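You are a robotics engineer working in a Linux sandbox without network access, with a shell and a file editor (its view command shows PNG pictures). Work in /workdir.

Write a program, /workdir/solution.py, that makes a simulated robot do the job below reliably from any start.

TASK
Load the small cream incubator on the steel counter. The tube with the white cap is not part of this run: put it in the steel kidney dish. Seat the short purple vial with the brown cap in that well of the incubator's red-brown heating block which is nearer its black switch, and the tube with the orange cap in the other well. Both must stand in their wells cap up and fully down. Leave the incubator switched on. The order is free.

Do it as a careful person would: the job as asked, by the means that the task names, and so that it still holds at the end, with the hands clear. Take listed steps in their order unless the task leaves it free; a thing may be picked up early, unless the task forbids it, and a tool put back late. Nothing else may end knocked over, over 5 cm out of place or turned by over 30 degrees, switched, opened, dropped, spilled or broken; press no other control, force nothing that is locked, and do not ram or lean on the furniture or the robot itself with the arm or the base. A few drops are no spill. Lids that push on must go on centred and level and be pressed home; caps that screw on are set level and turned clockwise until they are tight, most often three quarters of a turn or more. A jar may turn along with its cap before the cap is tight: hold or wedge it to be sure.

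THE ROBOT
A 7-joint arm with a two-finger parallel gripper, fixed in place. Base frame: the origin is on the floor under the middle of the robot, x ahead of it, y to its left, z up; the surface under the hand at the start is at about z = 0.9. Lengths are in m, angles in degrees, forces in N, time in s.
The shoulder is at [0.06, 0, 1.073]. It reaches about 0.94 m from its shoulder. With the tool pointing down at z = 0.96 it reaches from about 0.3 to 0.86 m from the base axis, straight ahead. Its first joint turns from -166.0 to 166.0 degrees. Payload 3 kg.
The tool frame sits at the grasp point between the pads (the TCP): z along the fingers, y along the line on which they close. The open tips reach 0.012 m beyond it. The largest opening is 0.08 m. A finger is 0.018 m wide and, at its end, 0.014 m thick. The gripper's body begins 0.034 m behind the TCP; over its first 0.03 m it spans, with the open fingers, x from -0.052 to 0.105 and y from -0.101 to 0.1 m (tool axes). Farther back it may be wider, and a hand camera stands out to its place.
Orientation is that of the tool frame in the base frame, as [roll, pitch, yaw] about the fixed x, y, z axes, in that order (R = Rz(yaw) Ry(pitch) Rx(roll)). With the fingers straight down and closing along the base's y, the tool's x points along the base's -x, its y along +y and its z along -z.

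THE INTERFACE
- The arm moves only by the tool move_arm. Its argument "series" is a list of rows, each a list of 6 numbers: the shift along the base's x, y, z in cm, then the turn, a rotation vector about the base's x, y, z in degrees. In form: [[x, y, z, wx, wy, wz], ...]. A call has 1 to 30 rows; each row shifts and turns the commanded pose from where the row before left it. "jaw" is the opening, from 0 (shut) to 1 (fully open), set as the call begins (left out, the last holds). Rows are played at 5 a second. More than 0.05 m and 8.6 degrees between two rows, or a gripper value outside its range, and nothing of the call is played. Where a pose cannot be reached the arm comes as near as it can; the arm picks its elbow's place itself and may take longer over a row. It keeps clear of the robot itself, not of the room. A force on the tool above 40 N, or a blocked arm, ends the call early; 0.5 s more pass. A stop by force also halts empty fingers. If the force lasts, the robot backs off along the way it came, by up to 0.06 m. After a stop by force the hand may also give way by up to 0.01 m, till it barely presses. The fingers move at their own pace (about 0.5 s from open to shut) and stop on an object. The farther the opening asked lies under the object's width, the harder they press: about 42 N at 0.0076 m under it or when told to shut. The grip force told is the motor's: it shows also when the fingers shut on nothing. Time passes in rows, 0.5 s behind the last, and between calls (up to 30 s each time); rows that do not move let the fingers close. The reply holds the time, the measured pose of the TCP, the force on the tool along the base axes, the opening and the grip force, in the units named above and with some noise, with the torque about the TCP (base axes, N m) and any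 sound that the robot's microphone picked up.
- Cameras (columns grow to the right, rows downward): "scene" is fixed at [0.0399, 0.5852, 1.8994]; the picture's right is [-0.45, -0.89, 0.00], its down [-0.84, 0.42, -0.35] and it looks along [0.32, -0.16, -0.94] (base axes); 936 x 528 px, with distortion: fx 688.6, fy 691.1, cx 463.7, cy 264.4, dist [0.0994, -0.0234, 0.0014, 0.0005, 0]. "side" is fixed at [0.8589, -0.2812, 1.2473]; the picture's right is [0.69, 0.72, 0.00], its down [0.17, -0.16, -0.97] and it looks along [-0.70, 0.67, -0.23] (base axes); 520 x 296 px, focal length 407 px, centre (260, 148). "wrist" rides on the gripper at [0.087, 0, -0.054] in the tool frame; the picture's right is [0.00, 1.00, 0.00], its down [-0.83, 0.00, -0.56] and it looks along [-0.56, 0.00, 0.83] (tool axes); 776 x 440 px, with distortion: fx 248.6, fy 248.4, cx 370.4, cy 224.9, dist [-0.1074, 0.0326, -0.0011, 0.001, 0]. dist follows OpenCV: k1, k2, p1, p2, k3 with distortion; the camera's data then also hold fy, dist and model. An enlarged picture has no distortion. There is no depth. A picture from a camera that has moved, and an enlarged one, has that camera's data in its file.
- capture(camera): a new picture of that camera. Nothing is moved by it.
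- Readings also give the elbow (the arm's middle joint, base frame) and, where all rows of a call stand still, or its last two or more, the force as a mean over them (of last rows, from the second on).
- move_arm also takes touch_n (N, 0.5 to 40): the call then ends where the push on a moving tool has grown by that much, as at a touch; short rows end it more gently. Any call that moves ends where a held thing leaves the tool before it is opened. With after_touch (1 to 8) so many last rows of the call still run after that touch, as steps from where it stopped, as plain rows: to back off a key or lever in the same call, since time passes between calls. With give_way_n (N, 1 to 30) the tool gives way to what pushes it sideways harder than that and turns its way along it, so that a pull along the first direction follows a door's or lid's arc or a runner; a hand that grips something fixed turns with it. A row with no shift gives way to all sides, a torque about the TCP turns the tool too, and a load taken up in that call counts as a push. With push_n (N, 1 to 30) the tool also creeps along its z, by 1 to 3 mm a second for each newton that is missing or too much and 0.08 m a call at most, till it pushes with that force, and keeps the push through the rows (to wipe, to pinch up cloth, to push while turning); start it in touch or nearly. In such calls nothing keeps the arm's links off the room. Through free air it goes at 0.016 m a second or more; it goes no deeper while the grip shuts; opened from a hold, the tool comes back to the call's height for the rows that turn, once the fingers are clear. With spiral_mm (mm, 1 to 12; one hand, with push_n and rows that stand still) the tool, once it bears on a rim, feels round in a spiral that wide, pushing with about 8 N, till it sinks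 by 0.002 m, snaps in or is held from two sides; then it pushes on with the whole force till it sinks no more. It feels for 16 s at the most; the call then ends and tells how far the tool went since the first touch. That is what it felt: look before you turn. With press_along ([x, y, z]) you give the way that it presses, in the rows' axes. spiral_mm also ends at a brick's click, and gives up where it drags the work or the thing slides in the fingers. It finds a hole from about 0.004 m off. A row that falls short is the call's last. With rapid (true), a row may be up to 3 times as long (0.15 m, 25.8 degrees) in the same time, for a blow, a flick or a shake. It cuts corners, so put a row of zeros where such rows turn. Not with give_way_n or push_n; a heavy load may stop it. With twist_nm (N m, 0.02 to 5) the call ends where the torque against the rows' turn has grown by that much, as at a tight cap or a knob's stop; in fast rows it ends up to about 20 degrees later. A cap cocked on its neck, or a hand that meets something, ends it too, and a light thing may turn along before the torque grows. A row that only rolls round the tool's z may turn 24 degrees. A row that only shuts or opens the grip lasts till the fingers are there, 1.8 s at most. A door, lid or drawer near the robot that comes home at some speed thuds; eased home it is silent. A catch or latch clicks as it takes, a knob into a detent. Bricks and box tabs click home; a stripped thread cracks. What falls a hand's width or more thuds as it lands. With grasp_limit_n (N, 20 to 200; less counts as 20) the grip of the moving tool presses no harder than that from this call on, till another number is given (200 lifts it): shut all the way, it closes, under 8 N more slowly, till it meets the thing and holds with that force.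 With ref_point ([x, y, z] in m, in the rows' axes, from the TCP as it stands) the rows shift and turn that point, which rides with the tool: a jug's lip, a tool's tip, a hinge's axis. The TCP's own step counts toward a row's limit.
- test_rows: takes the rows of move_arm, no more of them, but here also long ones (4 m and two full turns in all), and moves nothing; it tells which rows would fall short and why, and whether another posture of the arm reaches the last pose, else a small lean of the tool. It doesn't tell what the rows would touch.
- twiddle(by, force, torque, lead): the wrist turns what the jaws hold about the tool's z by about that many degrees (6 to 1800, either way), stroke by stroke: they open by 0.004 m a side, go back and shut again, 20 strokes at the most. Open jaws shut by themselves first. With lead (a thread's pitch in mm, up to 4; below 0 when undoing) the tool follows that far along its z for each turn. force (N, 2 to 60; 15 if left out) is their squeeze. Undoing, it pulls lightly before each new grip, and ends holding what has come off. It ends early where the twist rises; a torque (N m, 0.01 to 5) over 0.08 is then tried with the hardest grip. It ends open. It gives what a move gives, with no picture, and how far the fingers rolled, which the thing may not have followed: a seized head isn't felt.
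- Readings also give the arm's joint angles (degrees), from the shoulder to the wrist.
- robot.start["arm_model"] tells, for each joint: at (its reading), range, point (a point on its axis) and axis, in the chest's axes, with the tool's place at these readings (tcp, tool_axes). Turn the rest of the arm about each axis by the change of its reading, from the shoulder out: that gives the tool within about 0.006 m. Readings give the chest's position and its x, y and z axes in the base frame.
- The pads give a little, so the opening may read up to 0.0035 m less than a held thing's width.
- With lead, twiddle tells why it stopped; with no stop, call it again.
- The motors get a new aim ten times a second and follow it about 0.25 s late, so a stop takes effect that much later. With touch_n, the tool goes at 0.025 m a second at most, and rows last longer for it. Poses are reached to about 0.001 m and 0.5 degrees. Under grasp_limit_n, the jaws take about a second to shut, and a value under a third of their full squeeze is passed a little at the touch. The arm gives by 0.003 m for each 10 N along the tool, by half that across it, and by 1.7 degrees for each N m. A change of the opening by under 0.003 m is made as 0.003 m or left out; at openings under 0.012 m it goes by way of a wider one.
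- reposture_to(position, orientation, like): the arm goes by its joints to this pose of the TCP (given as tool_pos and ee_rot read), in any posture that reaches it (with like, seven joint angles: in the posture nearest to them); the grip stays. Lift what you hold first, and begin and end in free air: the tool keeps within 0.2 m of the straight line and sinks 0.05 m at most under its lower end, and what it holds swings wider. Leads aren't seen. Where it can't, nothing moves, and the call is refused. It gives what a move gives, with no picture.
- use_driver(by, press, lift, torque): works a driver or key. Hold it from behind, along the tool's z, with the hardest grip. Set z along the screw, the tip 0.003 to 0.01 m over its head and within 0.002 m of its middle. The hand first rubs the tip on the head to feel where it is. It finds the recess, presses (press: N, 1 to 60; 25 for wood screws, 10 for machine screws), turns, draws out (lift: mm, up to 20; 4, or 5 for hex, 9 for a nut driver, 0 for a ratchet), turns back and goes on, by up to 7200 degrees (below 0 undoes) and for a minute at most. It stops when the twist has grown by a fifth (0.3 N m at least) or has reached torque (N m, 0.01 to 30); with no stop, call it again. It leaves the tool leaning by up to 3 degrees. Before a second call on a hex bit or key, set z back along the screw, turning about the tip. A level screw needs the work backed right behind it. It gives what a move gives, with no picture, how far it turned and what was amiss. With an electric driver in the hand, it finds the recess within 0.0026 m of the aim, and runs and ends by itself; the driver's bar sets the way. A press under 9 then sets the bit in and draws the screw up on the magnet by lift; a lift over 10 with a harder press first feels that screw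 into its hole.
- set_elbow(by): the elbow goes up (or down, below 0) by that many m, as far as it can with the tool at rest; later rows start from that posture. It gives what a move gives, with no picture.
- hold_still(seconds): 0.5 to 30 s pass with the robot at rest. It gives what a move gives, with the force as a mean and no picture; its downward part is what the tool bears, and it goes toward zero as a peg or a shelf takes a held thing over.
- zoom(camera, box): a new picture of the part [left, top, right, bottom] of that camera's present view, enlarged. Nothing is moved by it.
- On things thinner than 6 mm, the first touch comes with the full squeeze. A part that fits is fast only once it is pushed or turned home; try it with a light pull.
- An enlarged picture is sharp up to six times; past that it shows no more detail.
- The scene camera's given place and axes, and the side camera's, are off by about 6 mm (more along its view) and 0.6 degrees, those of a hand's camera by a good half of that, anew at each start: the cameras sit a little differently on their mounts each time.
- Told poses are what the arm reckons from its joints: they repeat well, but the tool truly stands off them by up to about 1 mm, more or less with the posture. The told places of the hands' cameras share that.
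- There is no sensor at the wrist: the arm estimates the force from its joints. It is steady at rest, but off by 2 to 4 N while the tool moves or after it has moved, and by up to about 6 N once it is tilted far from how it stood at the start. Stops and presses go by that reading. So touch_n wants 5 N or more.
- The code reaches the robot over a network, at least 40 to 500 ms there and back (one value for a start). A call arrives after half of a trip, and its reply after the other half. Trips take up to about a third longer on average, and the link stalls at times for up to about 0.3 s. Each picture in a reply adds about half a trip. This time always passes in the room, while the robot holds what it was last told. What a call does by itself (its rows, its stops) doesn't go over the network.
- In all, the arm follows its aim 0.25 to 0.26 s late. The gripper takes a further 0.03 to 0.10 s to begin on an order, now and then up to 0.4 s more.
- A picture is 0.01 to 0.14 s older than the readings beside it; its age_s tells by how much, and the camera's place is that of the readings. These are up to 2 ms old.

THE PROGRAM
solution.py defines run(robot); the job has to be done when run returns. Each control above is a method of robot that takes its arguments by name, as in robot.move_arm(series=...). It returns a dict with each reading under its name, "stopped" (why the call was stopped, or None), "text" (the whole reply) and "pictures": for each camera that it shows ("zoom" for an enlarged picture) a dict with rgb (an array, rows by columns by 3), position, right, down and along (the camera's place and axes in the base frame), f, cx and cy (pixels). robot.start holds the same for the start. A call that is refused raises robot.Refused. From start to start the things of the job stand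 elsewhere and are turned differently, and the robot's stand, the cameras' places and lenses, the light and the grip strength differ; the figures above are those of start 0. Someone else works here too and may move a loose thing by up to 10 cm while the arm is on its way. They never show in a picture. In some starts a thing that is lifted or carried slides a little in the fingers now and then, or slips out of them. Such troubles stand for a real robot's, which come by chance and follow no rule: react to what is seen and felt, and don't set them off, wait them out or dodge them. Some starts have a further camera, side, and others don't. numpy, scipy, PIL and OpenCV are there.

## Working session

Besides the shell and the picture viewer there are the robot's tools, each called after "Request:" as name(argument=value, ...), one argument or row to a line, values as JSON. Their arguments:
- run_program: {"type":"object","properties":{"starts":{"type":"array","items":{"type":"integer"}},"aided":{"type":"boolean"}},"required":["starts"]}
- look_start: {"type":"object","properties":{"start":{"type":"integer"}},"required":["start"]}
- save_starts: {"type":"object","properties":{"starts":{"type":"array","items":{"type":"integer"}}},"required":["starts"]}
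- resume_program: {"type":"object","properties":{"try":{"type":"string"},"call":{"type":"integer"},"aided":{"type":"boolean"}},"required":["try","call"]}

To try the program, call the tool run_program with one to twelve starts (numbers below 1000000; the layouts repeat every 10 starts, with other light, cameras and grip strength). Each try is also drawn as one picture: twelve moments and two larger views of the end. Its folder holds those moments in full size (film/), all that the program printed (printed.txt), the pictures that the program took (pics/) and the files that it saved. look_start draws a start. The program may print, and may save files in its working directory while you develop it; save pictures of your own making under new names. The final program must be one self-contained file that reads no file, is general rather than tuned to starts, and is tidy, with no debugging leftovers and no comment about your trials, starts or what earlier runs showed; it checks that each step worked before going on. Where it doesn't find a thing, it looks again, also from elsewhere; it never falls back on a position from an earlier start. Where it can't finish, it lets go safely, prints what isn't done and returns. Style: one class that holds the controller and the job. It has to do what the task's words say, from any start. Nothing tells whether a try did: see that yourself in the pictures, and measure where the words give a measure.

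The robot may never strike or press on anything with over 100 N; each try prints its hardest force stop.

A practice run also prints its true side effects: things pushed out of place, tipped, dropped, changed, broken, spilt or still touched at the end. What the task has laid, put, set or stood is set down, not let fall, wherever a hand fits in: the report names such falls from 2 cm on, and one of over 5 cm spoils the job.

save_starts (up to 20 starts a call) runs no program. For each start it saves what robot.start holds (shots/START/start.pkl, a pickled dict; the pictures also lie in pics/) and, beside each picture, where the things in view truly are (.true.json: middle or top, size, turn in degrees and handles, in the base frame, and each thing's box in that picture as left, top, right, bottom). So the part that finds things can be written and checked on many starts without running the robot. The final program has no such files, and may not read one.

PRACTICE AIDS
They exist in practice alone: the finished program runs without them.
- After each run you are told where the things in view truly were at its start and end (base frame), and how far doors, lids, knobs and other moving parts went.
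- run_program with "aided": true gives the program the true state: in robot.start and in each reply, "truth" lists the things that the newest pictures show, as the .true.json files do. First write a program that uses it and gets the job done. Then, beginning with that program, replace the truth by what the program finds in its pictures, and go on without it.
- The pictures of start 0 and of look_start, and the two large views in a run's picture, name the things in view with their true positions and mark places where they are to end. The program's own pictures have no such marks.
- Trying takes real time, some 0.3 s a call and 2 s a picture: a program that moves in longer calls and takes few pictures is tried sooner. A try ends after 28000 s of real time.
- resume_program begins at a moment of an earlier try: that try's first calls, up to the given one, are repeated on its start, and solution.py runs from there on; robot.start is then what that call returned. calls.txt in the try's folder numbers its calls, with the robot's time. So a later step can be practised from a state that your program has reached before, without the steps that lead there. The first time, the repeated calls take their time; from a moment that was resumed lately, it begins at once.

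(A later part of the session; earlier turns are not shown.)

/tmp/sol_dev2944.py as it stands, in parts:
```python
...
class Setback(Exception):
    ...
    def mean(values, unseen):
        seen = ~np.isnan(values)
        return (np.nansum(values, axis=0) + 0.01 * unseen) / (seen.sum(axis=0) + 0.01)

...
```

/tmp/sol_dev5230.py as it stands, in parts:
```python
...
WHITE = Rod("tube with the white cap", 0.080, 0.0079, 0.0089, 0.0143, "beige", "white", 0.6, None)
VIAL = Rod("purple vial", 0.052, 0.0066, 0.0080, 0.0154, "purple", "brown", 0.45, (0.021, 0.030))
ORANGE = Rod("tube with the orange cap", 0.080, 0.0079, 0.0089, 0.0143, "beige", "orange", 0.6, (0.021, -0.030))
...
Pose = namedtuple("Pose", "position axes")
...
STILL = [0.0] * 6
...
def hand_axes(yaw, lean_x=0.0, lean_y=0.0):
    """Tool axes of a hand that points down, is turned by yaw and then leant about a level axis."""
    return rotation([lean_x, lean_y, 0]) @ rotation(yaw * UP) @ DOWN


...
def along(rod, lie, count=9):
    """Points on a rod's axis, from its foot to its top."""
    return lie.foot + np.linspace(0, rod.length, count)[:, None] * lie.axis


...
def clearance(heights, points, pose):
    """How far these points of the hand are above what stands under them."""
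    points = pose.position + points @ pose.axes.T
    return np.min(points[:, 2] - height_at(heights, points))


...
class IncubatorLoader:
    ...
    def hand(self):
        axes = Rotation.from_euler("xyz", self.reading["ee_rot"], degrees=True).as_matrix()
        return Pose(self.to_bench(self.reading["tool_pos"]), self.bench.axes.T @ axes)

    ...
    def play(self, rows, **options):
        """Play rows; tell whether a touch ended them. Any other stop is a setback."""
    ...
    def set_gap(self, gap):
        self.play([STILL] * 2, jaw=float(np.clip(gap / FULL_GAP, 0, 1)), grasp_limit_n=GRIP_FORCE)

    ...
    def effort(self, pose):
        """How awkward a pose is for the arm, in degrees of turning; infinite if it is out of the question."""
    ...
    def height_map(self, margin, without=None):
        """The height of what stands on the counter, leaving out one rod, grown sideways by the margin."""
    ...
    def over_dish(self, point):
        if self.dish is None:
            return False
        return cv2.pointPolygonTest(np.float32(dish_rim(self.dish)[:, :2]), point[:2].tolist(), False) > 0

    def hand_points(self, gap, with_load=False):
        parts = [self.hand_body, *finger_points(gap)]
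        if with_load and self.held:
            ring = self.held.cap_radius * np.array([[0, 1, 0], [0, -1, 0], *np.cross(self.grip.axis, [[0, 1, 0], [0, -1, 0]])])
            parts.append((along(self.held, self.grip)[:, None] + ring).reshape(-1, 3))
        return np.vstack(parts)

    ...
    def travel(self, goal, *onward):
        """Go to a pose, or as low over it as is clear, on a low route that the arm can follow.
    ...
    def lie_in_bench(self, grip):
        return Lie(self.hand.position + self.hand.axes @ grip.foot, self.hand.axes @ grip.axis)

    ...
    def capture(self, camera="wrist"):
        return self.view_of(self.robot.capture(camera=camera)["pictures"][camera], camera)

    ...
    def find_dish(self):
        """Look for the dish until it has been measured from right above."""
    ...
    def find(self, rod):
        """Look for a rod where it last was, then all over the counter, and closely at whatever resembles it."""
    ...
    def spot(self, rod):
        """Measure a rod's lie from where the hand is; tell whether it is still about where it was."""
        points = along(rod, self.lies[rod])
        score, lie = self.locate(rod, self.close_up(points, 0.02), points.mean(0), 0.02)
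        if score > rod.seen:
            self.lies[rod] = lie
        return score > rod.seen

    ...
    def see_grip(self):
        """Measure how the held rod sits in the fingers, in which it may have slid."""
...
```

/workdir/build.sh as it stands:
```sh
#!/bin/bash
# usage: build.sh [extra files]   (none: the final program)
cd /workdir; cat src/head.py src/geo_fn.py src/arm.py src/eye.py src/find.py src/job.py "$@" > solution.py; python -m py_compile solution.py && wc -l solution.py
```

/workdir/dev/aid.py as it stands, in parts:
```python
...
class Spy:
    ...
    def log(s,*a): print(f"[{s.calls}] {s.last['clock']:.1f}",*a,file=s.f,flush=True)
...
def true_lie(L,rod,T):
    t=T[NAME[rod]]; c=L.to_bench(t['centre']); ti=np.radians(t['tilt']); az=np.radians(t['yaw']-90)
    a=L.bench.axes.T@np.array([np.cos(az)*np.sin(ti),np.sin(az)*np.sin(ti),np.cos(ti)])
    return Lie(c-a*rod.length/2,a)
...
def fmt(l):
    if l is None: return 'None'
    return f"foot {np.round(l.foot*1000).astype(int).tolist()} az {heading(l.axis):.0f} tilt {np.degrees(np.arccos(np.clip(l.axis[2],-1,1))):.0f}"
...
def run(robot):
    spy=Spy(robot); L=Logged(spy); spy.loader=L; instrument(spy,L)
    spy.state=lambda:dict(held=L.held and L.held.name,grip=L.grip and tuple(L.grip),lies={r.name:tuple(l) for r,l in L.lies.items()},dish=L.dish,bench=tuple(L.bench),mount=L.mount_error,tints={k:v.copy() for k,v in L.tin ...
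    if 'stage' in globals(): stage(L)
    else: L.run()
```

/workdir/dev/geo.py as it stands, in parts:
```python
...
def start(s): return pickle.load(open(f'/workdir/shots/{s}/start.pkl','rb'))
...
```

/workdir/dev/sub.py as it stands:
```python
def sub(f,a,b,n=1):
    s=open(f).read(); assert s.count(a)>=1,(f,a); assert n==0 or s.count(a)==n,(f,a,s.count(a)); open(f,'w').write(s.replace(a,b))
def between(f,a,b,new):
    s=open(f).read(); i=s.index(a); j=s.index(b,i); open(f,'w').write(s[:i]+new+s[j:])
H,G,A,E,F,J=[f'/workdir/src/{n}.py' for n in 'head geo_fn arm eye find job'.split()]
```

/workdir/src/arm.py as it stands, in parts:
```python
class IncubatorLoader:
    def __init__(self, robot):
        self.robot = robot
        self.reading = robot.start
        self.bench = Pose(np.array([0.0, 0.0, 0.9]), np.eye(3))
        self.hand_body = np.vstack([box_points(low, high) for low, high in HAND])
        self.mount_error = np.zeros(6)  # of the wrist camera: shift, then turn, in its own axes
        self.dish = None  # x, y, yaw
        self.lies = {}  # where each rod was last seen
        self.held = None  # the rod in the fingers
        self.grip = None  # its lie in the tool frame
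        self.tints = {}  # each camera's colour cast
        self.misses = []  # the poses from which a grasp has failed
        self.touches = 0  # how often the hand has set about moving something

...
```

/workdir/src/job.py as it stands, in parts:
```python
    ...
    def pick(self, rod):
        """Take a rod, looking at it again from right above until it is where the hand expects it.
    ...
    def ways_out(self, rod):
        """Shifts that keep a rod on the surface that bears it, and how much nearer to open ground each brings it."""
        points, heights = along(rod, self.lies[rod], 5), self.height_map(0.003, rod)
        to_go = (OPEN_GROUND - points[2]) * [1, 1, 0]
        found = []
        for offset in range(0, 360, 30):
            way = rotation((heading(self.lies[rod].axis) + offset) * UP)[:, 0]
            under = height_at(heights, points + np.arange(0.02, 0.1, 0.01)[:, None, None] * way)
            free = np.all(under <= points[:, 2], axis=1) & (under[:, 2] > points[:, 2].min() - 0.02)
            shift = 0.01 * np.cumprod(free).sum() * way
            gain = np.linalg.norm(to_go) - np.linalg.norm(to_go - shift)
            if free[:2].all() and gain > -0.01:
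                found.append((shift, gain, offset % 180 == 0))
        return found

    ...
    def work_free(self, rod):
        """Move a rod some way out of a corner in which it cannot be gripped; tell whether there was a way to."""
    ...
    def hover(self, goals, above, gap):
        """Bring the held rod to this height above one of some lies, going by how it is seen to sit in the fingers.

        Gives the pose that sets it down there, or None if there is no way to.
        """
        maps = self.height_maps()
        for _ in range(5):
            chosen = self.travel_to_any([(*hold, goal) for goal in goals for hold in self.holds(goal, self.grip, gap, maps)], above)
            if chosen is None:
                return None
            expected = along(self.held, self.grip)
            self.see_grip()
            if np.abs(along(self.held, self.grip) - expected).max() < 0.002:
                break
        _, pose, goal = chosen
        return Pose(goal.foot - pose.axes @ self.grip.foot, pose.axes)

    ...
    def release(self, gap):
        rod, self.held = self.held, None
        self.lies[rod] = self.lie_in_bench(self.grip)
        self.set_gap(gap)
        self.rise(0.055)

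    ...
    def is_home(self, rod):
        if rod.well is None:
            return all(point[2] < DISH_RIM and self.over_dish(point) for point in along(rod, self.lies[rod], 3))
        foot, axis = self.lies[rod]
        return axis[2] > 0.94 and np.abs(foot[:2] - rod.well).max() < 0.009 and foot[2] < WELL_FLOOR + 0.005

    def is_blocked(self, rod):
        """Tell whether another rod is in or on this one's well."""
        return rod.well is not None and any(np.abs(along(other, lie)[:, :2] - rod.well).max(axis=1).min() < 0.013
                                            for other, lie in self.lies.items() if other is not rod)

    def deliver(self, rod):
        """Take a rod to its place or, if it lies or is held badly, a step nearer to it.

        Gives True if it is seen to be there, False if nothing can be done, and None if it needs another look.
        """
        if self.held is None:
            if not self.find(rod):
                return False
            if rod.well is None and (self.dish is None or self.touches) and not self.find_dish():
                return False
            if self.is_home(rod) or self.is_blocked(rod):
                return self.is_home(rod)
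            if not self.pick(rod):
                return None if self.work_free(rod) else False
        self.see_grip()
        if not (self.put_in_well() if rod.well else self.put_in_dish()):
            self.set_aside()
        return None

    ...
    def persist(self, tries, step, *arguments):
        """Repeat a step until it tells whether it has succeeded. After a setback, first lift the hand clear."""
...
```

View /workdir/v/a.png

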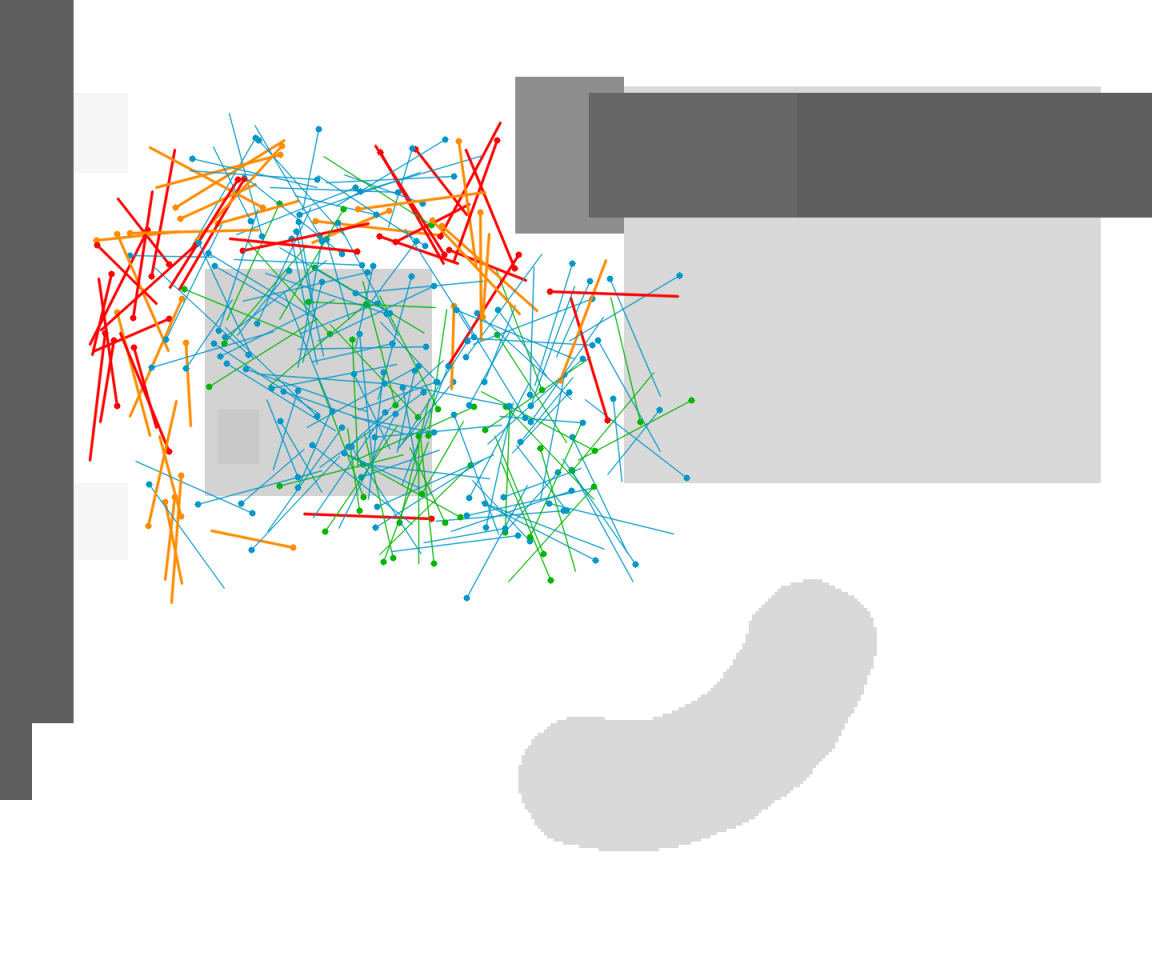

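```bash
cd /workdir/dev && python - <<'EOF'
from sub import *
sub(J,'gain > -0.01:','gain > -0.03:')
EOF
cat > st2.py <<'EOF'

def stage(L):
    spy=L.robot; rng=np.random.default_rng(int(abs(spy.start['tool_pos'][0]*1e4+spy.start['pictures']['scene']['f']*100)))
    budget={WHITE:2,VIAL:3,ORANGE:3}; play=L.play
    def dropping(rows,**k):
        r=play(rows,**k); rod=L.held
        if rod and budget[rod] and 'touch_n' not in k and 'jaw' not in k and rng.random()<(0.45 if L.hand.position[0]>-0.1 else 0.12):
            budget[rod]-=1; at=np.round(L.hand.position*1000).astype(int).tolist()
            spy.move_arm(series=[[*rng.uniform(-.6,.6,2),0,0,0,0]]*2,jaw=0.32); spy.hold_still(seconds=1.5); spy.capture(camera='scene'); spy.capture(camera='wrist')
            spy.log('DROP',rod.cap,'from',at,'->',fmt(true_lie(L,rod,spy.truth)))
            play([STILL]*3,jaw=0)
        return r
    L.play=dropping; L.run()
EOF
cat > drops.sh <<'EOF'
#!/bin/bash
for r in "$@"; do echo "== $r"; grep -E "DROP|< (pick|work_free|set_aside|put_in_well|put_in_dish|find) |block|limit" $r/log.txt | grep -v "find True" | sed -E 's/^\[([0-9]+)\] [0-9.]+ DROP/\n[\1]/; s/^\[[0-9]+\] [0-9.]+ < //; s/ True/+/; s/ False/-/; s/ None//' | awk 'NF==0{printf "\n"} NF{printf "%s ", $0} END{print ""}' | cut -c1-260; done
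EOF
chmod +x drops.sh; cd .. && ./build.sh dev/aid.py dev/st2.py
```

```text
1343 solution.py
```

Request:
run_program(
  starts=[50,51,52,53,56,59],
  aided=true,
)

```text
start 50: the program ran to its end; ended at 338 s after 266 calls; force stops 0; side effects: none; picture: runs/018_start50/film.png
truly, at the start (base frame, m): counterweight tube middle [0.283, 0.672, 0.956], turned -135.0 degrees; kidney dish middle [0.391, 0.233, 0.921], turned 178.0 degrees; spore test vial middle [0.298, 0.53, 0.926], turned 121.0 degrees; incubator left well top [0.269, 0.694, 0.92], turned -45.0 degrees; cell fluid tube middle [0.141, 0.438, 0.908], turned -45.0 degrees; incubator right well top [0.312, 0.651, 0.92], turned -45.0 degrees; incubator switch middle [0.217, 0.669, 0.953], turned to -12.0 degrees (shut -12.0, open 12.0); sealer arm middle [0.614, 0.517, 1.048], turned to -24.0 degrees (shut -24.0, open 0.0); heat sealer middle [0.539, 0.483, 0.95], turned -45.0 degrees; sealing time slider middle [0.472, 0.642, 1.008], slid to 0.012 (shut 0.0, open 0.024)
truly, at the end (base frame, m): counterweight tube middle [0.378, 0.248, 0.912], turned 87.0 degrees; kidney dish middle [0.392, 0.232, 0.921], turned 178.0 degrees; spore test vial middle [0.27, 0.694, 0.946], turned -29.0 degrees; incubator left well top [0.269, 0.694, 0.92], turned -45.0 degrees; cell fluid tube middle [0.312, 0.651, 0.96], turned 169.0 degrees; incubator right well top [0.312, 0.651, 0.92], turned -45.0 degrees; incubator switch middle [0.217, 0.67, 0.953], turned to 12.0 degrees (shut -12.0, open 12.0); spore incubator middle [0.276, 0.658, 0.924], turned -45.0 degrees; sealing time slider middle [0.472, 0.642, 1.008], slid to 0.012 (shut 0.0, open 0.024); autoclave program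 dial middle [-0.032, 0.654, 1.155], turned to 0.0 degrees (shut 0.0, open 140.0); autoclave start key middle [-0.019, 0.65, 1.065], slid to -0.0 (shut 0.0, open 0.003); autoclave stop key middle [-0.019, 0.65, 1.03], slid to -0.0 (shut 0.0, open 0.003); sealer arm middle [0.614, 0.517, 1.048], turned to -24.0 degrees (shut -24.0, open 0.0); autoclave switch middle [-0.02, 0.649, 0.971], turned to 12.0 degrees (shut -12.0, open 12.0); heat sealer middle [0.539, 0.483, 0.95], turned -45.0 degrees; autoclave lock lever middle [-0.114, 0.704, 1.115], turned to 0.0 degrees (shut 0.0, open 90.0)
truly, parts that move: incubator switch turns from -12 (shut) to 12 (open) degrees: -12 at the start, -12 to 12 on the way, 12 at the end; sealer arm turns from -24 (shut) to 0 (open) degrees: -24 at the start, -24 to -24 on the way, -24 at the end; sealing time slider slides from 0 (shut) to 24 (open) mm: 12 at the start, 12 to 12 on the way, 12 at the end; autoclave program dial turns from 0 (shut) to 140 (open) degrees: 0 at the start, 0 to 0 on the way, 0 at the end; autoclave start key slides from 0 (shut) to 3 (open) mm: -0 at the start, -0 to -0 on the way, -0 at the end; autoclave stop key slides from 0 (shut) to 3 (open) mm: -0 at the start, -0 to -0 on the way, -0 at the end; autoclave lock lever turns from 0 (shut) to 90 (open) degrees: 0 at the start, 0 to 0 on the way, 0 at the end; dryer door turns from 0 (shut) to 105 (open) degrees: 0 at the start, 0 to 0 on the way, 0 at the end
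Setback: the tube with the white cap slipped out of the fingers
Setback: the tube with the white cap slipped out of the fingers
Setback: the purple vial slipped out of the fingers
Setback: the purple vial slipped out of the fingers
Setback: the tube with the orange cap slipped out of the fingers
Done: putting the tube with the white cap in the dish.
Done: switching the incubator on.
Done: seating the purple vial.
Done: seating the tube with the orange cap.

start 51: the program ran to its end; ended at 251 s after 162 calls; force stops 0; side effects: none; picture: runs/018_start51/film.png
truly, at the start (base frame, m): counterweight tube middle [0.248, 0.637, 0.956], turned -135.0 degrees; kidney dish middle [0.375, 0.173, 0.921], turned -161.0 degrees; spore test vial middle [0.141, 0.288, 0.926], turned 25.0 degrees; incubator left well top [0.234, 0.658, 0.92], turned -45.0 degrees; cell fluid tube middle [0.106, 0.403, 0.908], turned -45.0 degrees; incubator right well top [0.276, 0.616, 0.92], turned -45.0 degrees; incubator switch middle [0.181, 0.634, 0.953], turned to -12.0 degrees (shut -12.0, open 12.0); autoclave program dial middle [-0.068, 0.618, 1.155], turned to 0.0 degrees (shut 0.0, open 140.0); autoclave lock lever middle [-0.149, 0.668, 1.115], turned to 0.0 degrees (shut 0.0, open 90.0); autoclave start key middle [-0.054, 0.615, 1.065], slid to -0.0 (shut 0.0, open 0.003); autoclave stop key middle [-0.054, 0.615, 1.03], slid to -0.0 (shut 0.0, open 0.003); autoclave switch middle [-0.055, 0.613, 0.971], turned to 12.0 degrees (shut -12.0, open 12.0); autoclave door middle [-0.233, 0.79, 1.09], turned to 0.0 degrees (shut 0.0, open 105.0)
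truly, at the end (base frame, m): counterweight tube middle [0.371, 0.188, 0.912], turned 109.0 degrees; kidney dish middle [0.374, 0.173, 0.921], turned -161.0 degrees; spore test vial middle [0.233, 0.659, 0.946], turned 26.0 degrees; incubator left well top [0.234, 0.658, 0.92], turned -45.0 degrees; cell fluid tube middle [0.277, 0.615, 0.96], turned 174.0 degrees; incubator right well top [0.276, 0.616, 0.92], turned -45.0 degrees; incubator switch middle [0.182, 0.635, 0.953], turned to 12.0 degrees (shut -12.0, open 12.0); sealing time slider middle [0.437, 0.607, 1.008], slid to 0.012 (shut 0.0, open 0.024); spore incubator middle [0.24, 0.622, 0.924], turned -45.0 degrees; autoclave program dial middle [-0.068, 0.618, 1.155], turned to 0.0 degrees (shut 0.0, open 140.0); autoclave start key middle [-0.054, 0.615, 1.065], slid to -0.0 (shut 0.0, open 0.003); autoclave stop key middle [-0.054, 0.615, 1.03], slid to -0.0 (shut 0.0, open 0.003); sealer arm middle [0.579, 0.482, 1.048], turned to -24.0 degrees (shut -24.0, open 0.0); autoclave switch middle [-0.055, 0.613, 0.971], turned to 12.0 degrees (shut -12.0, open 12.0); heat sealer middle [0.504, 0.447, 0.95], turned -45.0 degrees; autoclave lock lever middle [-0.149, 0.668, 1.115], turned to 0.0 degrees (shut 0.0, open 90.0)
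truly, parts that move: incubator switch turns from -12 (shut) to 12 (open) degrees: -12 at the start, -12 to 12 on the way, 12 at the end; autoclave program dial turns from 0 (shut) to 140 (open) degrees: 0 at the start, 0 to 0 on the way, 0 at the end; autoclave lock lever turns from 0 (shut) to 90 (open) degrees: 0 at the start, 0 to 0 on the way, 0 at the end; autoclave start key slides from 0 (shut) to 3 (open) mm: -0 at the start, -0 to -0 on the way, -0 at the end; autoclave stop key slides from 0 (shut) to 3 (open) mm: -0 at the start, -0 to -0 on the way, -0 at the end; autoclave switch turns from -12 (shut) to 12 (open) degrees: 12 at the start, 12 to 12 on the way, 12 at the end; autoclave door turns from 0 (shut) to 105 (open) degrees: 0 at the start, 0 to 0 on the way, 0 at the end; sealing time slider slides from 0 (shut) to 24 (open) mm: 12 at the start, 12 to 12 on the way, 12 at the end
Setback: the tube with the orange cap slipped out of the fingers
Done: putting the tube with the white cap in the dish.
Done: switching the incubator on.
Done: seating the purple vial.
Done: seating the tube with the orange cap.

start 52: the program ran to its end; ended at 301 s after 233 calls; force stops 0; side effects: none; picture: runs/018_start52/film.png
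truly, at the start (base frame, m): counterweight tube middle [0.626, 0.375, 0.956], turned -180.0 degrees; kidney dish middle [0.397, 0.074, 0.921], turned -11.0 degrees; spore test vial middle [0.34, 0.197, 0.926], turned 93.0 degrees; incubator left well top [0.631, 0.4, 0.92], turned -90.0 degrees; cell fluid tube middle [0.36, 0.31, 0.908], turned -90.0 degrees; incubator right well top [0.631, 0.34, 0.92], turned -90.0 degrees; incubator switch middle [0.577, 0.42, 0.953], turned to -12.0 degrees (shut -12.0, open 12.0); autoclave program dial middle [0.389, 0.585, 1.155], turned to 0.0 degrees (shut 0.0, open 140.0); autoclave start key middle [0.397, 0.573, 1.065], slid to -0.0 (shut 0.0, open 0.003); autoclave stop key middle [0.397, 0.573, 1.03], slid to -0.0 (shut 0.0, open 0.003); autoclave lock lever middle [0.367, 0.678, 1.115], turned to 0.0 degrees (shut 0.0, open 90.0); autoclave switch middle [0.395, 0.573, 0.971], turned to 12.0 degrees (shut -12.0, open 12.0)
truly, at the end (base frame, m): counterweight tube middle [0.394, 0.055, 0.912], turned 80.0 degrees; kidney dish middle [0.397, 0.071, 0.921], turned -11.0 degrees; spore test vial middle [0.632, 0.399, 0.946], turned 112.0 degrees; incubator left well top [0.631, 0.4, 0.92], turned -90.0 degrees; cell fluid tube middle [0.63, 0.34, 0.96], turned 140.0 degrees; incubator right well top [0.631, 0.34, 0.92], turned -90.0 degrees; incubator switch middle [0.578, 0.42, 0.953], turned to 12.0 degrees (shut -12.0, open 12.0); sealing time slider middle [0.738, 0.22, 1.008], slid to 0.012 (shut 0.0, open 0.024); spore incubator middle [0.61, 0.37, 0.924], turned -90.0 degrees; autoclave program dial middle [0.389, 0.585, 1.155], turned to 0.0 degrees (shut 0.0, open 140.0); sealer arm middle [0.75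, 0.031, 1.048], turned to -24.0 degrees (shut -24.0, open 0.0); autoclave start key middle [0.397, 0.573, 1.065], slid to -0.0 (shut 0.0, open 0.003); autoclave stop key middle [0.397, 0.573, 1.03], slid to -0.0 (shut 0.0, open 0.003); heat sealer middle [0.673, 0.06, 0.95], turned -90.0 degrees; autoclave switch middle [0.395, 0.573, 0.971], turned to 12.0 degrees (shut -12.0, open 12.0)
truly, parts that move: incubator switch turns from -12 (shut) to 12 (open) degrees: -12 at the start, -12 to 12 on the way, 12 at the end; autoclave program dial turns from 0 (shut) to 140 (open) degrees: 0 at the start, 0 to 0 on the way, 0 at the end; autoclave start key slides from 0 (shut) to 3 (open) mm: -0 at the start, -0 to -0 on the way, -0 at the end; autoclave stop key slides from 0 (shut) to 3 (open) mm: -0 at the start, -0 to -0 on the way, -0 at the end; autoclave lock lever turns from 0 (shut) to 90 (open) degrees: 0 at the start, 0 to 0 on the way, 0 at the end; autoclave switch turns from -12 (shut) to 12 (open) degrees: 12 at the start, 12 to 12 on the way, 12 at the end; sealing time slider slides from 0 (shut) to 24 (open) mm: 12 at the start, 12 to 12 on the way, 12 at the end; sealer arm turns from -24 (shut) to 0 (open) degrees: -24 at the start, -24 to -24 on the way, -24 at the end
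Setback: the tube with the white cap slipped out of the fingers
Setback: the tube with the white cap slipped out of the fingers
Setback: the purple vial slipped out of the fingers
Setback: the purple vial slipped out of the fingers
Setback: the purple vial slipped out of the fingers
Done: putting the tube with the white cap in the dish.
Done: switching the incubator on.
Done: seating the purple vial.
Done: seating the tube with the orange cap.

start 53: the program ran to its end; ended at 490 s after 303 calls; force stops 0; side effects: none; picture: runs/018_start53/film.png
truly, at the start (base frame, m): counterweight tube middle [0.726, 0.275, 0.956], turned -180.0 degrees; kidney dish middle [0.44, -0.141, 0.921], turned 88.0 degrees; spore test vial middle [0.416, 0.177, 0.926], turned 39.0 degrees; incubator left well top [0.731, 0.3, 0.92], turned -90.0 degrees; cell fluid tube middle [0.46, 0.21, 0.908], turned -90.0 degrees; incubator right well top [0.731, 0.24, 0.92], turned -90.0 degrees; incubator switch middle [0.676, 0.32, 0.953], turned to -12.0 degrees (shut -12.0, open 12.0); autoclave program dial middle [0.489, 0.485, 1.155], turned to 0.0 degrees (shut 0.0, open 140.0); autoclave start key middle [0.496, 0.473, 1.065], slid to -0.0 (shut 0.0, open 0.003); autoclave stop key middle [0.496, 0.473, 1.03], slid to -0.0 (shut 0.0, open 0.003); autoclave lock lever middle [0.467, 0.578, 1.115], turned to 0.0 degrees (shut 0.0, open 90.0); autoclave switch middle [0.495, 0.473, 0.971], turned to 12.0 degrees (shut -12.0, open 12.0); spore incubator middle [0.71, 0.27, 0.924], turned -90.0 degrees
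truly, at the end (base frame, m): counterweight tube middle [0.468, -0.137, 0.912], turned -179.0 degrees; kidney dish middle [0.44, -0.141, 0.921], turned 88.0 degrees; spore test vial middle [0.731, 0.299, 0.946], turned 59.0 degrees; incubator left well top [0.731, 0.3, 0.92], turned -90.0 degrees; cell fluid tube middle [0.729, 0.239, 0.96], turned 47.0 degrees; incubator right well top [0.731, 0.24, 0.92], turned -90.0 degrees; incubator switch middle [0.677, 0.32, 0.953], turned to 12.0 degrees (shut -12.0, open 12.0); spore incubator middle [0.71, 0.27, 0.924], turned -90.0 degrees; sealing time slider middle [0.838, 0.12, 1.008], slid to 0.012 (shut 0.0, open 0.024); autoclave program dial middle [0.489, 0.485, 1.155], turned to 0.0 degrees (shut 0.0, open 140.0); autoclave start key middle [0.496, 0.473, 1.065], slid to -0.0 (shut 0.0, open 0.003); autoclave stop key middle [0.496, 0.473, 1.03], slid to -0.0 (shut 0.0, open 0.003); sealer arm middle [0.85, -0.069, 1.048], turned to -24.0 degrees (shut -24.0, open 0.0); autoclave switch middle [0.495, 0.473, 0.971], turned to 12.0 degrees (shut -12.0, open 12.0); heat sealer middle [0.773, -0.04, 0.95], turned -90.0 degrees; autoclave lock lever middle [0.467, 0.578, 1.115], turned to 0.0 degrees (shut 0.0, open 90.0)
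truly, parts that move: incubator switch turns from -12 (shut) to 12 (open) degrees: -12 at the start, -12 to 12 on the way, 12 at the end; autoclave program dial turns from 0 (shut) to 140 (open) degrees: 0 at the start, 0 to 0 on the way, 0 at the end; autoclave start key slides from 0 (shut) to 3 (open) mm: -0 at the start, -0 to -0 on the way, -0 at the end; autoclave stop key slides from 0 (shut) to 3 (open) mm: -0 at the start, -0 to -0 on the way, -0 at the end; autoclave lock lever turns from 0 (shut) to 90 (open) degrees: 0 at the start, 0 to 0 on the way, 0 at the end; autoclave switch turns from -12 (shut) to 12 (open) degrees: 12 at the start, 12 to 12 on the way, 12 at the end; sealer arm turns from -24 (shut) to 0 (open) degrees: -24 at the start, -24 to -24 on the way, -24 at the end; indicator drawer slides from 0 (shut) to 460 (open) mm: 0 at the start, 0 to 0 on the way, 0 at the end
Setback: the tube with the white cap slipped out of the fingers
Setback: the tube with the white cap slipped out of the fingers
Setback: the tube with the white cap slipped out of the fingers
Setback: the tube with the white cap is no longer where it was
Setback: the tube with the white cap slipped out of the fingers
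Setback: the tube with the white cap slipped out of the fingers
Setback: the purple vial slipped out of the fingers
Setback: the tube with the orange cap slipped out of the fingers
Setback: the tube with the orange cap slipped out of the fingers
Setback: the tube with the orange cap slipped out of the fingers
Done: putting the tube with the white cap in the dish.
Done: switching the incubator on.
Done: seating the purple vial.
Done: seating the tube with the orange cap.

start 56: the program ran to its end; ended at 236 s after 196 calls; force stops 0; side effects: cyto b was dropped, not set down; counterweight tube was let fall 5 cm into its place; picture: runs/018_start56/film.png
truly, at the start (base frame, m): counterweight tube middle [0.676, 0.325, 0.956], turned -180.0 degrees; kidney dish middle [0.44, 0.073, 0.921], turned -59.0 degrees; spore test vial middle [0.496, 0.303, 0.926], turned -39.0 degrees; incubator left well top [0.681, 0.35, 0.92], turned -90.0 degrees; cell fluid tube middle [0.41, 0.26, 0.908], turned -90.0 degrees; incubator right well top [0.681, 0.29, 0.92], turned -90.0 degrees; incubator switch middle [0.626, 0.37, 0.953], turned to -12.0 degrees (shut -12.0, open 12.0); autoclave program dial middle [0.439, 0.535, 1.155], turned to 0.0 degrees (shut 0.0, open 140.0); autoclave start key middle [0.446, 0.523, 1.065], slid to -0.0 (shut 0.0, open 0.003); autoclave stop key middle [0.446, 0.523, 1.03], slid to -0.0 (shut 0.0, open 0.003); autoclave lock lever middle [0.417, 0.628, 1.115], turned to 0.0 degrees (shut 0.0, open 90.0); autoclave switch middle [0.445, 0.523, 0.971], turned to 12.0 degrees (shut -12.0, open 12.0); autoclave door middle [0.444, 0.773, 1.09], turned to 0.0 degrees (shut 0.0, open 105.0); spore incubator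 middle [0.66, 0.32, 0.924], turned -90.0 degrees
truly, at the end (base frame, m): counterweight tube middle [0.443, 0.072, 0.912], turned 35.0 degrees; kidney dish middle [0.44, 0.073, 0.921], turned -59.0 degrees; spore test vial middle [0.682, 0.35, 0.946], turned -33.0 degrees; incubator left well top [0.681, 0.35, 0.92], turned -90.0 degrees; cell fluid tube middle [0.68, 0.29, 0.96], turned 114.0 degrees; incubator right well top [0.681, 0.29, 0.92], turned -90.0 degrees; incubator switch middle [0.627, 0.37, 0.953], turned to 12.0 degrees (shut -12.0, open 12.0); sealing time slider middle [0.788, 0.17, 1.008], slid to 0.012 (shut 0.0, open 0.024); spore incubator middle [0.66, 0.32, 0.924], turned -90.0 degrees; autoclave program dial middle [0.439, 0.535, 1.155], turned to 0.0 degrees (shut 0.0, open 140.0); autoclave start key middle [0.446, 0.523, 1.065], slid to -0.0 (shut 0.0, open 0.003); autoclave stop key middle [0.446, 0.523, 1.03], slid to -0.0 (shut 0.0, open 0.003); sealer arm middle [0.8, -0.019, 1.048], turned to -24.0 degrees (shut -24.0, open 0.0); autoclave switch middle [0.445, 0.523, 0.971], turned to 12.0 degrees (shut -12.0, open 12.0); heat sealer middle [0.723, 0.01, 0.95], turned -90.0 degrees; autoclave lock lever middle [0.417, 0.628, 1.115], turned to 0.0 degrees (shut 0.0, open 90.0)
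truly, parts that move: incubator switch turns from -12 (shut) to 12 (open) degrees: -12 at the start, -12 to 12 on the way, 12 at the end; autoclave program dial turns from 0 (shut) to 140 (open) degrees: 0 at the start, 0 to 0 on the way, 0 at the end; autoclave start key slides from 0 (shut) to 3 (open) mm: -0 at the start, -0 to -0 on the way, -0 at the end; autoclave stop key slides from 0 (shut) to 3 (open) mm: -0 at the start, -0 to -0 on the way, -0 at the end; autoclave lock lever turns from 0 (shut) to 90 (open) degrees: 0 at the start, 0 to 0 on the way, 0 at the end; autoclave switch turns from -12 (shut) to 12 (open) degrees: 12 at the start, 12 to 12 on the way, 12 at the end; autoclave door turns from 0 (shut) to 105 (open) degrees: 0 at the start, 0 to 0 on the way, 0 at the end; sealing time slider slides from 0 (shut) to 24 (open) mm: 12 at the start, 12 to 12 on the way, 12 at the end
Setback: the tube with the white cap slipped out of the fingers
Setback: the tube with the white cap slipped out of the fingers
Setback: the purple vial slipped out of the fingers
Done: putting the tube with the white cap in the dish.
Done: switching the incubator on.
Done: seating the purple vial.
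Done: seating the tube with the orange cap.

start 59: the program ran to its end; ended at 184 s after 149 calls; force stops 0; side effects: none; picture: runs/018_start59/film.png
truly, at the start (base frame, m): counterweight tube middle [0.283, 0.743, 0.956], turned -135.0 degrees; kidney dish middle [0.325, 0.383, 0.921], turned 97.0 degrees; spore test vial middle [0.218, 0.615, 0.926], turned -146.0 degrees; incubator left well top [0.269, 0.764, 0.92], turned -45.0 degrees; cell fluid tube middle [0.141, 0.509, 0.908], turned -45.0 degrees; incubator right well top [0.312, 0.722, 0.92], turned -45.0 degrees; incubator switch middle [0.217, 0.74, 0.953], turned to -12.0 degrees (shut -12.0, open 12.0); autoclave program dial middle [-0.032, 0.724, 1.155], turned to 0.0 degrees (shut 0.0, open 140.0); autoclave start key middle [-0.019, 0.721, 1.065], slid to -0.0 (shut 0.0, open 0.003); autoclave stop key middle [-0.019, 0.721, 1.03], slid to -0.0 (shut 0.0, open 0.003); autoclave switch middle [-0.02, 0.72, 0.971], turned to 12.0 degrees (shut -12.0, open 12.0); spore incubator middle [0.276, 0.728, 0.924], turned -45.0 degrees; autoclave lock lever middle [-0.114, 0.774, 1.115], turned to 0.0 degrees (shut 0.0, open 90.0); sealing time slider middle [0.472, 0.713, 1.008], slid to 0.012 (shut 0.0, open 0.024)
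truly, at the end (base frame, m): counterweight tube middle [0.342, 0.386, 0.912], turned -173.0 degrees; kidney dish middle [0.326, 0.383, 0.921], turned 96.0 degrees; spore test vial middle [0.27, 0.761, 0.946], turned 155.0 degrees; incubator left well top [0.269, 0.764, 0.92], turned -45.0 degrees; cell fluid tube middle [0.312, 0.722, 0.96], turned 175.0 degrees; incubator right well top [0.312, 0.722, 0.92], turned -45.0 degrees; incubator switch middle [0.217, 0.741, 0.953], turned to 12.0 degrees (shut -12.0, open 12.0); sealing time slider middle [0.472, 0.713, 1.008], slid to 0.012 (shut 0.0, open 0.024); spore incubator middle [0.276, 0.728, 0.924], turned -45.0 degrees; autoclave program dial middle [-0.032, 0.724, 1.155], turned to 0.0 degrees (shut 0.0, open 140.0); autoclave start key middle [-0.019, 0.721, 1.065], slid to -0.0 (shut 0.0, open 0.003); autoclave stop key middle [-0.019, 0.721, 1.03], slid to -0.0 (shut 0.0, open 0.003); sealer arm middle [0.614, 0.588, 1.048], turned to -24.0 degrees (shut -24.0, open 0.0); autoclave switch middle [-0.02, 0.72, 0.971], turned to 12.0 degrees (shut -12.0, open 12.0); heat sealer middle [0.539, 0.553, 0.95], turned -45.0 degrees; autoclave lock lever middle [-0.114, 0.774, 1.115], turned to 0.0 degrees (shut 0.0, open 90.0)
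truly, parts that move: incubator switch turns from -12 (shut) to 12 (open) degrees: -12 at the start, -12 to 12 on the way, 12 at the end; autoclave program dial turns from 0 (shut) to 140 (open) degrees: 0 at the start, 0 to 0 on the way, 0 at the end; autoclave start key slides from 0 (shut) to 3 (open) mm: -0 at the start, -0 to -0 on the way, -0 at the end; autoclave stop key slides from 0 (shut) to 3 (open) mm: -0 at the start, -0 to -0 on the way, -0 at the end; autoclave switch turns from -12 (shut) to 12 (open) degrees: 12 at the start, 12 to 12 on the way, 12 at the end; autoclave lock lever turns from 0 (shut) to 90 (open) degrees: 0 at the start, 0 to 0 on the way, 0 at the end; sealing time slider slides from 0 (shut) to 24 (open) mm: 12 at the start, 12 to 12 on the way, 12 at the end; sealer arm turns from -24 (shut) to 0 (open) degrees: -24 at the start, -24 to -24 on the way, -24 at the end
Setback: the purple vial slipped out of the fingers
Setback: the tube with the orange cap slipped out of the fingers
Done: putting the tube with the white cap in the dish.
Done: switching the incubator on.
Done: seating the purple vial.
Done: seating the tube with the orange cap.
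```

```bash
cd /workdir && dev/drops.sh runs/018_*
```

```text
== runs/018_start50

[51] white from [15, 5, 82] -> foot [14, -34, 57] az 90 tilt 90 
[75] white from [14, 6, 82] -> foot [-7, 44, 57] az -94 tilt 90 pick+ put_in_dish- set_aside pick+ put_in_dish+ 
[188] brown from [-74, -107, 66] -> foot [-127, -106, 8] az 0 tilt 90 pick+ 
[213] brown from [12, 29, 110] -> foot [22, 30, 21] az 0 tilt 0 pick+ 
[242] orange from [15, -35, 117] -> foot [19, -32, 21] az 34 tilt 3 
== runs/018_start51
pick+ put_in_dish+ pick+ put_in_well+ pick+ 
[137] orange from [15, -36, 117] -> foot [21, -31, 20] az 0 tilt 0 
== runs/018_start52

[47] white from [16, 4, 82] -> foot [16, -35, 56] az 91 tilt 90 pick+ 
[73] white from [-100, -155, 78] -> foot [-140, -166, 8] az 38 tilt 90 pick+ put_in_dish+ 
[140] brown from [-271, -175, 67] -> foot [-270, -173, 0] az 0 tilt 0 pick+ pick+ 
[181] brown from [22, 29, 118] -> foot [21, 30, 20] az 0 tilt 0 pick+ put_in_well+ 
== runs/018_start53
pick+ 
[62] white from [-81, -144, 79] -> foot [-58, -105, 10] az -83 tilt 90 
[85] white from [-55, -145, 34] -> foot [-32, -181, 10] az 97 tilt 90 pick+ pick+ pick+ pick+ 
[211] brown from [22, 28, 110] -> foot [22, 29, 22] az 0 tilt 0 pick+ 
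[255] orange from [-199, -48, 53] -> foot [-174, -85, 10] az 127 tilt 90 pick+ 
[278] orange from [13, -35, 116] -> foot [20, -31, 22] az 0 tilt 0 
== runs/018_start56

[49] white from [16, 4, 82] -> foot [28, -39, 55] az 87 tilt 90 pick+ 
[82] white from [-232, -256, 72] -> foot [-239, -216, 11] az -55 tilt 90 pick+ pick+ put_in_well+ pick+ put_in_well+ 
== runs/018_start59
pick+ put_in_dish+ pick+ 
[93] brown from [18, 30, 109] -> foot [19, 27, 19] az 0 tilt 0 pick+ 
[125] orange from [13, -37, 115] -> foot [21, -30, 19] az 0 tilt 0 
```

```bash
cd /workdir/dev && python - <<'EOF'
from sub import *
sub(A,'''        self.misses = []''','''        self.fallen = set()  # the rods that have slipped out and not been set down since
        self.misses = []''')
sub(A,'''                self.lies[rod] = self.lie_in_bench(self.grip)
''','''                self.lies[rod] = self.lie_in_bench(self.grip)
                self.fallen.add(rod)
''')
sub(J,'''        self.lies[rod] = self.lie_in_bench(self.grip)
        self.set_gap(gap)''','''        self.lies[rod] = self.lie_in_bench(self.grip)
        self.fallen.discard(rod)
        self.set_gap(gap)''')
between(J,'''            if self.is_home(rod) or self.is_blocked(rod):''','''        self.see_grip()
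        if not (self.put''','''            home = self.is_home(rod)
            if home and not self.fell_into_dish(rod) or self.is_blocked(rod):
                return home
            if not self.pick(rod):
                return None if not home and self.work_free(rod) else home
''')
sub(J,'''    def deliver(self''','''    def fell_into_dish(self, rod):
        """Tell whether a rod is in the dish by a fall, and it is still worth taking it up to set it down properly."""
        misses = sum(self.over_dish(pose.position) for pose in self.misses)
        return rod.well is None and rod in self.fallen and misses < 4

    def deliver(self''')
EOF
cat > st3.py <<'EOF'

def stage(L):
    spy=L.robot; rng=np.random.default_rng(int(abs(spy.start['tool_pos'][0]*1e4+spy.start['pictures']['scene']['f']*100)))
    L.persist(3,L.find_bench); L.persist(3,L.survey)
    def take(rod):
        if L.held: return True
        if not L.find(rod): return False
        if rod is WHITE: L.find_dish()
        return True if L.pick(rod) else None if L.work_free(rod) else False
    def drop(rod,x,y):
        L.see_grip()
        for yaw in rng.permutation(np.arange(-60,200,20)):
            axes=hand_axes(yaw,0,-10); mid=axes@along(rod,L.grip).mean(0); p=Pose(np.array([x,y,0.06])-mid,axes)
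            if L.effort(p)<np.inf and clearance(L.height_map(0.012),L.hand_points(L.gap,True),p)>-0.05 and L.travel(p): break
        else: return True
        release(rod); return True
    def release(rod):
        at=np.round(L.hand.position*1000).astype(int).tolist()
        spy.move_arm(series=[[*rng.uniform(-.4,.4,2),0,0,0,0]]*2,jaw=0.4); spy.hold_still(seconds=2); spy.capture(camera='scene'); spy.capture(camera='wrist')
        spy.log('DROP',rod.cap,'from',at,'->',fmt(true_lie(L,rod,spy.truth)))
        L.play([STILL]*3,jaw=0)
    left=[2]; spot=L.spot_dish
    def spot_dish():
        if left[0]: left[0]-=1; release(WHITE)
        return spot()
    L.spot_dish=spot_dish
    spy.log('DROP white result',L.persist(16,L.deliver,WHITE))
    for rod in (VIAL,ORANGE):
        for i in range(5):
            if not L.persist(8,take,rod): spy.log('DROP FAILED',fmt(true_lie(L,rod,spy.truth))); break
            r=rng.uniform(0.06,0.10); t=rng.uniform(-.06,.06); x,y=[(-r,t),(t,-r),(t,-r),(r,t),(t,r)][rng.integers(5)]
            try: drop(rod,x,y)
            except Setback as e: pass
        else: spy.log('DROP result',L.persist(16,L.deliver,rod))
EOF
cd .. && ./build.sh dev/aid.py dev/st3.py
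```

```text
1373 solution.py
```

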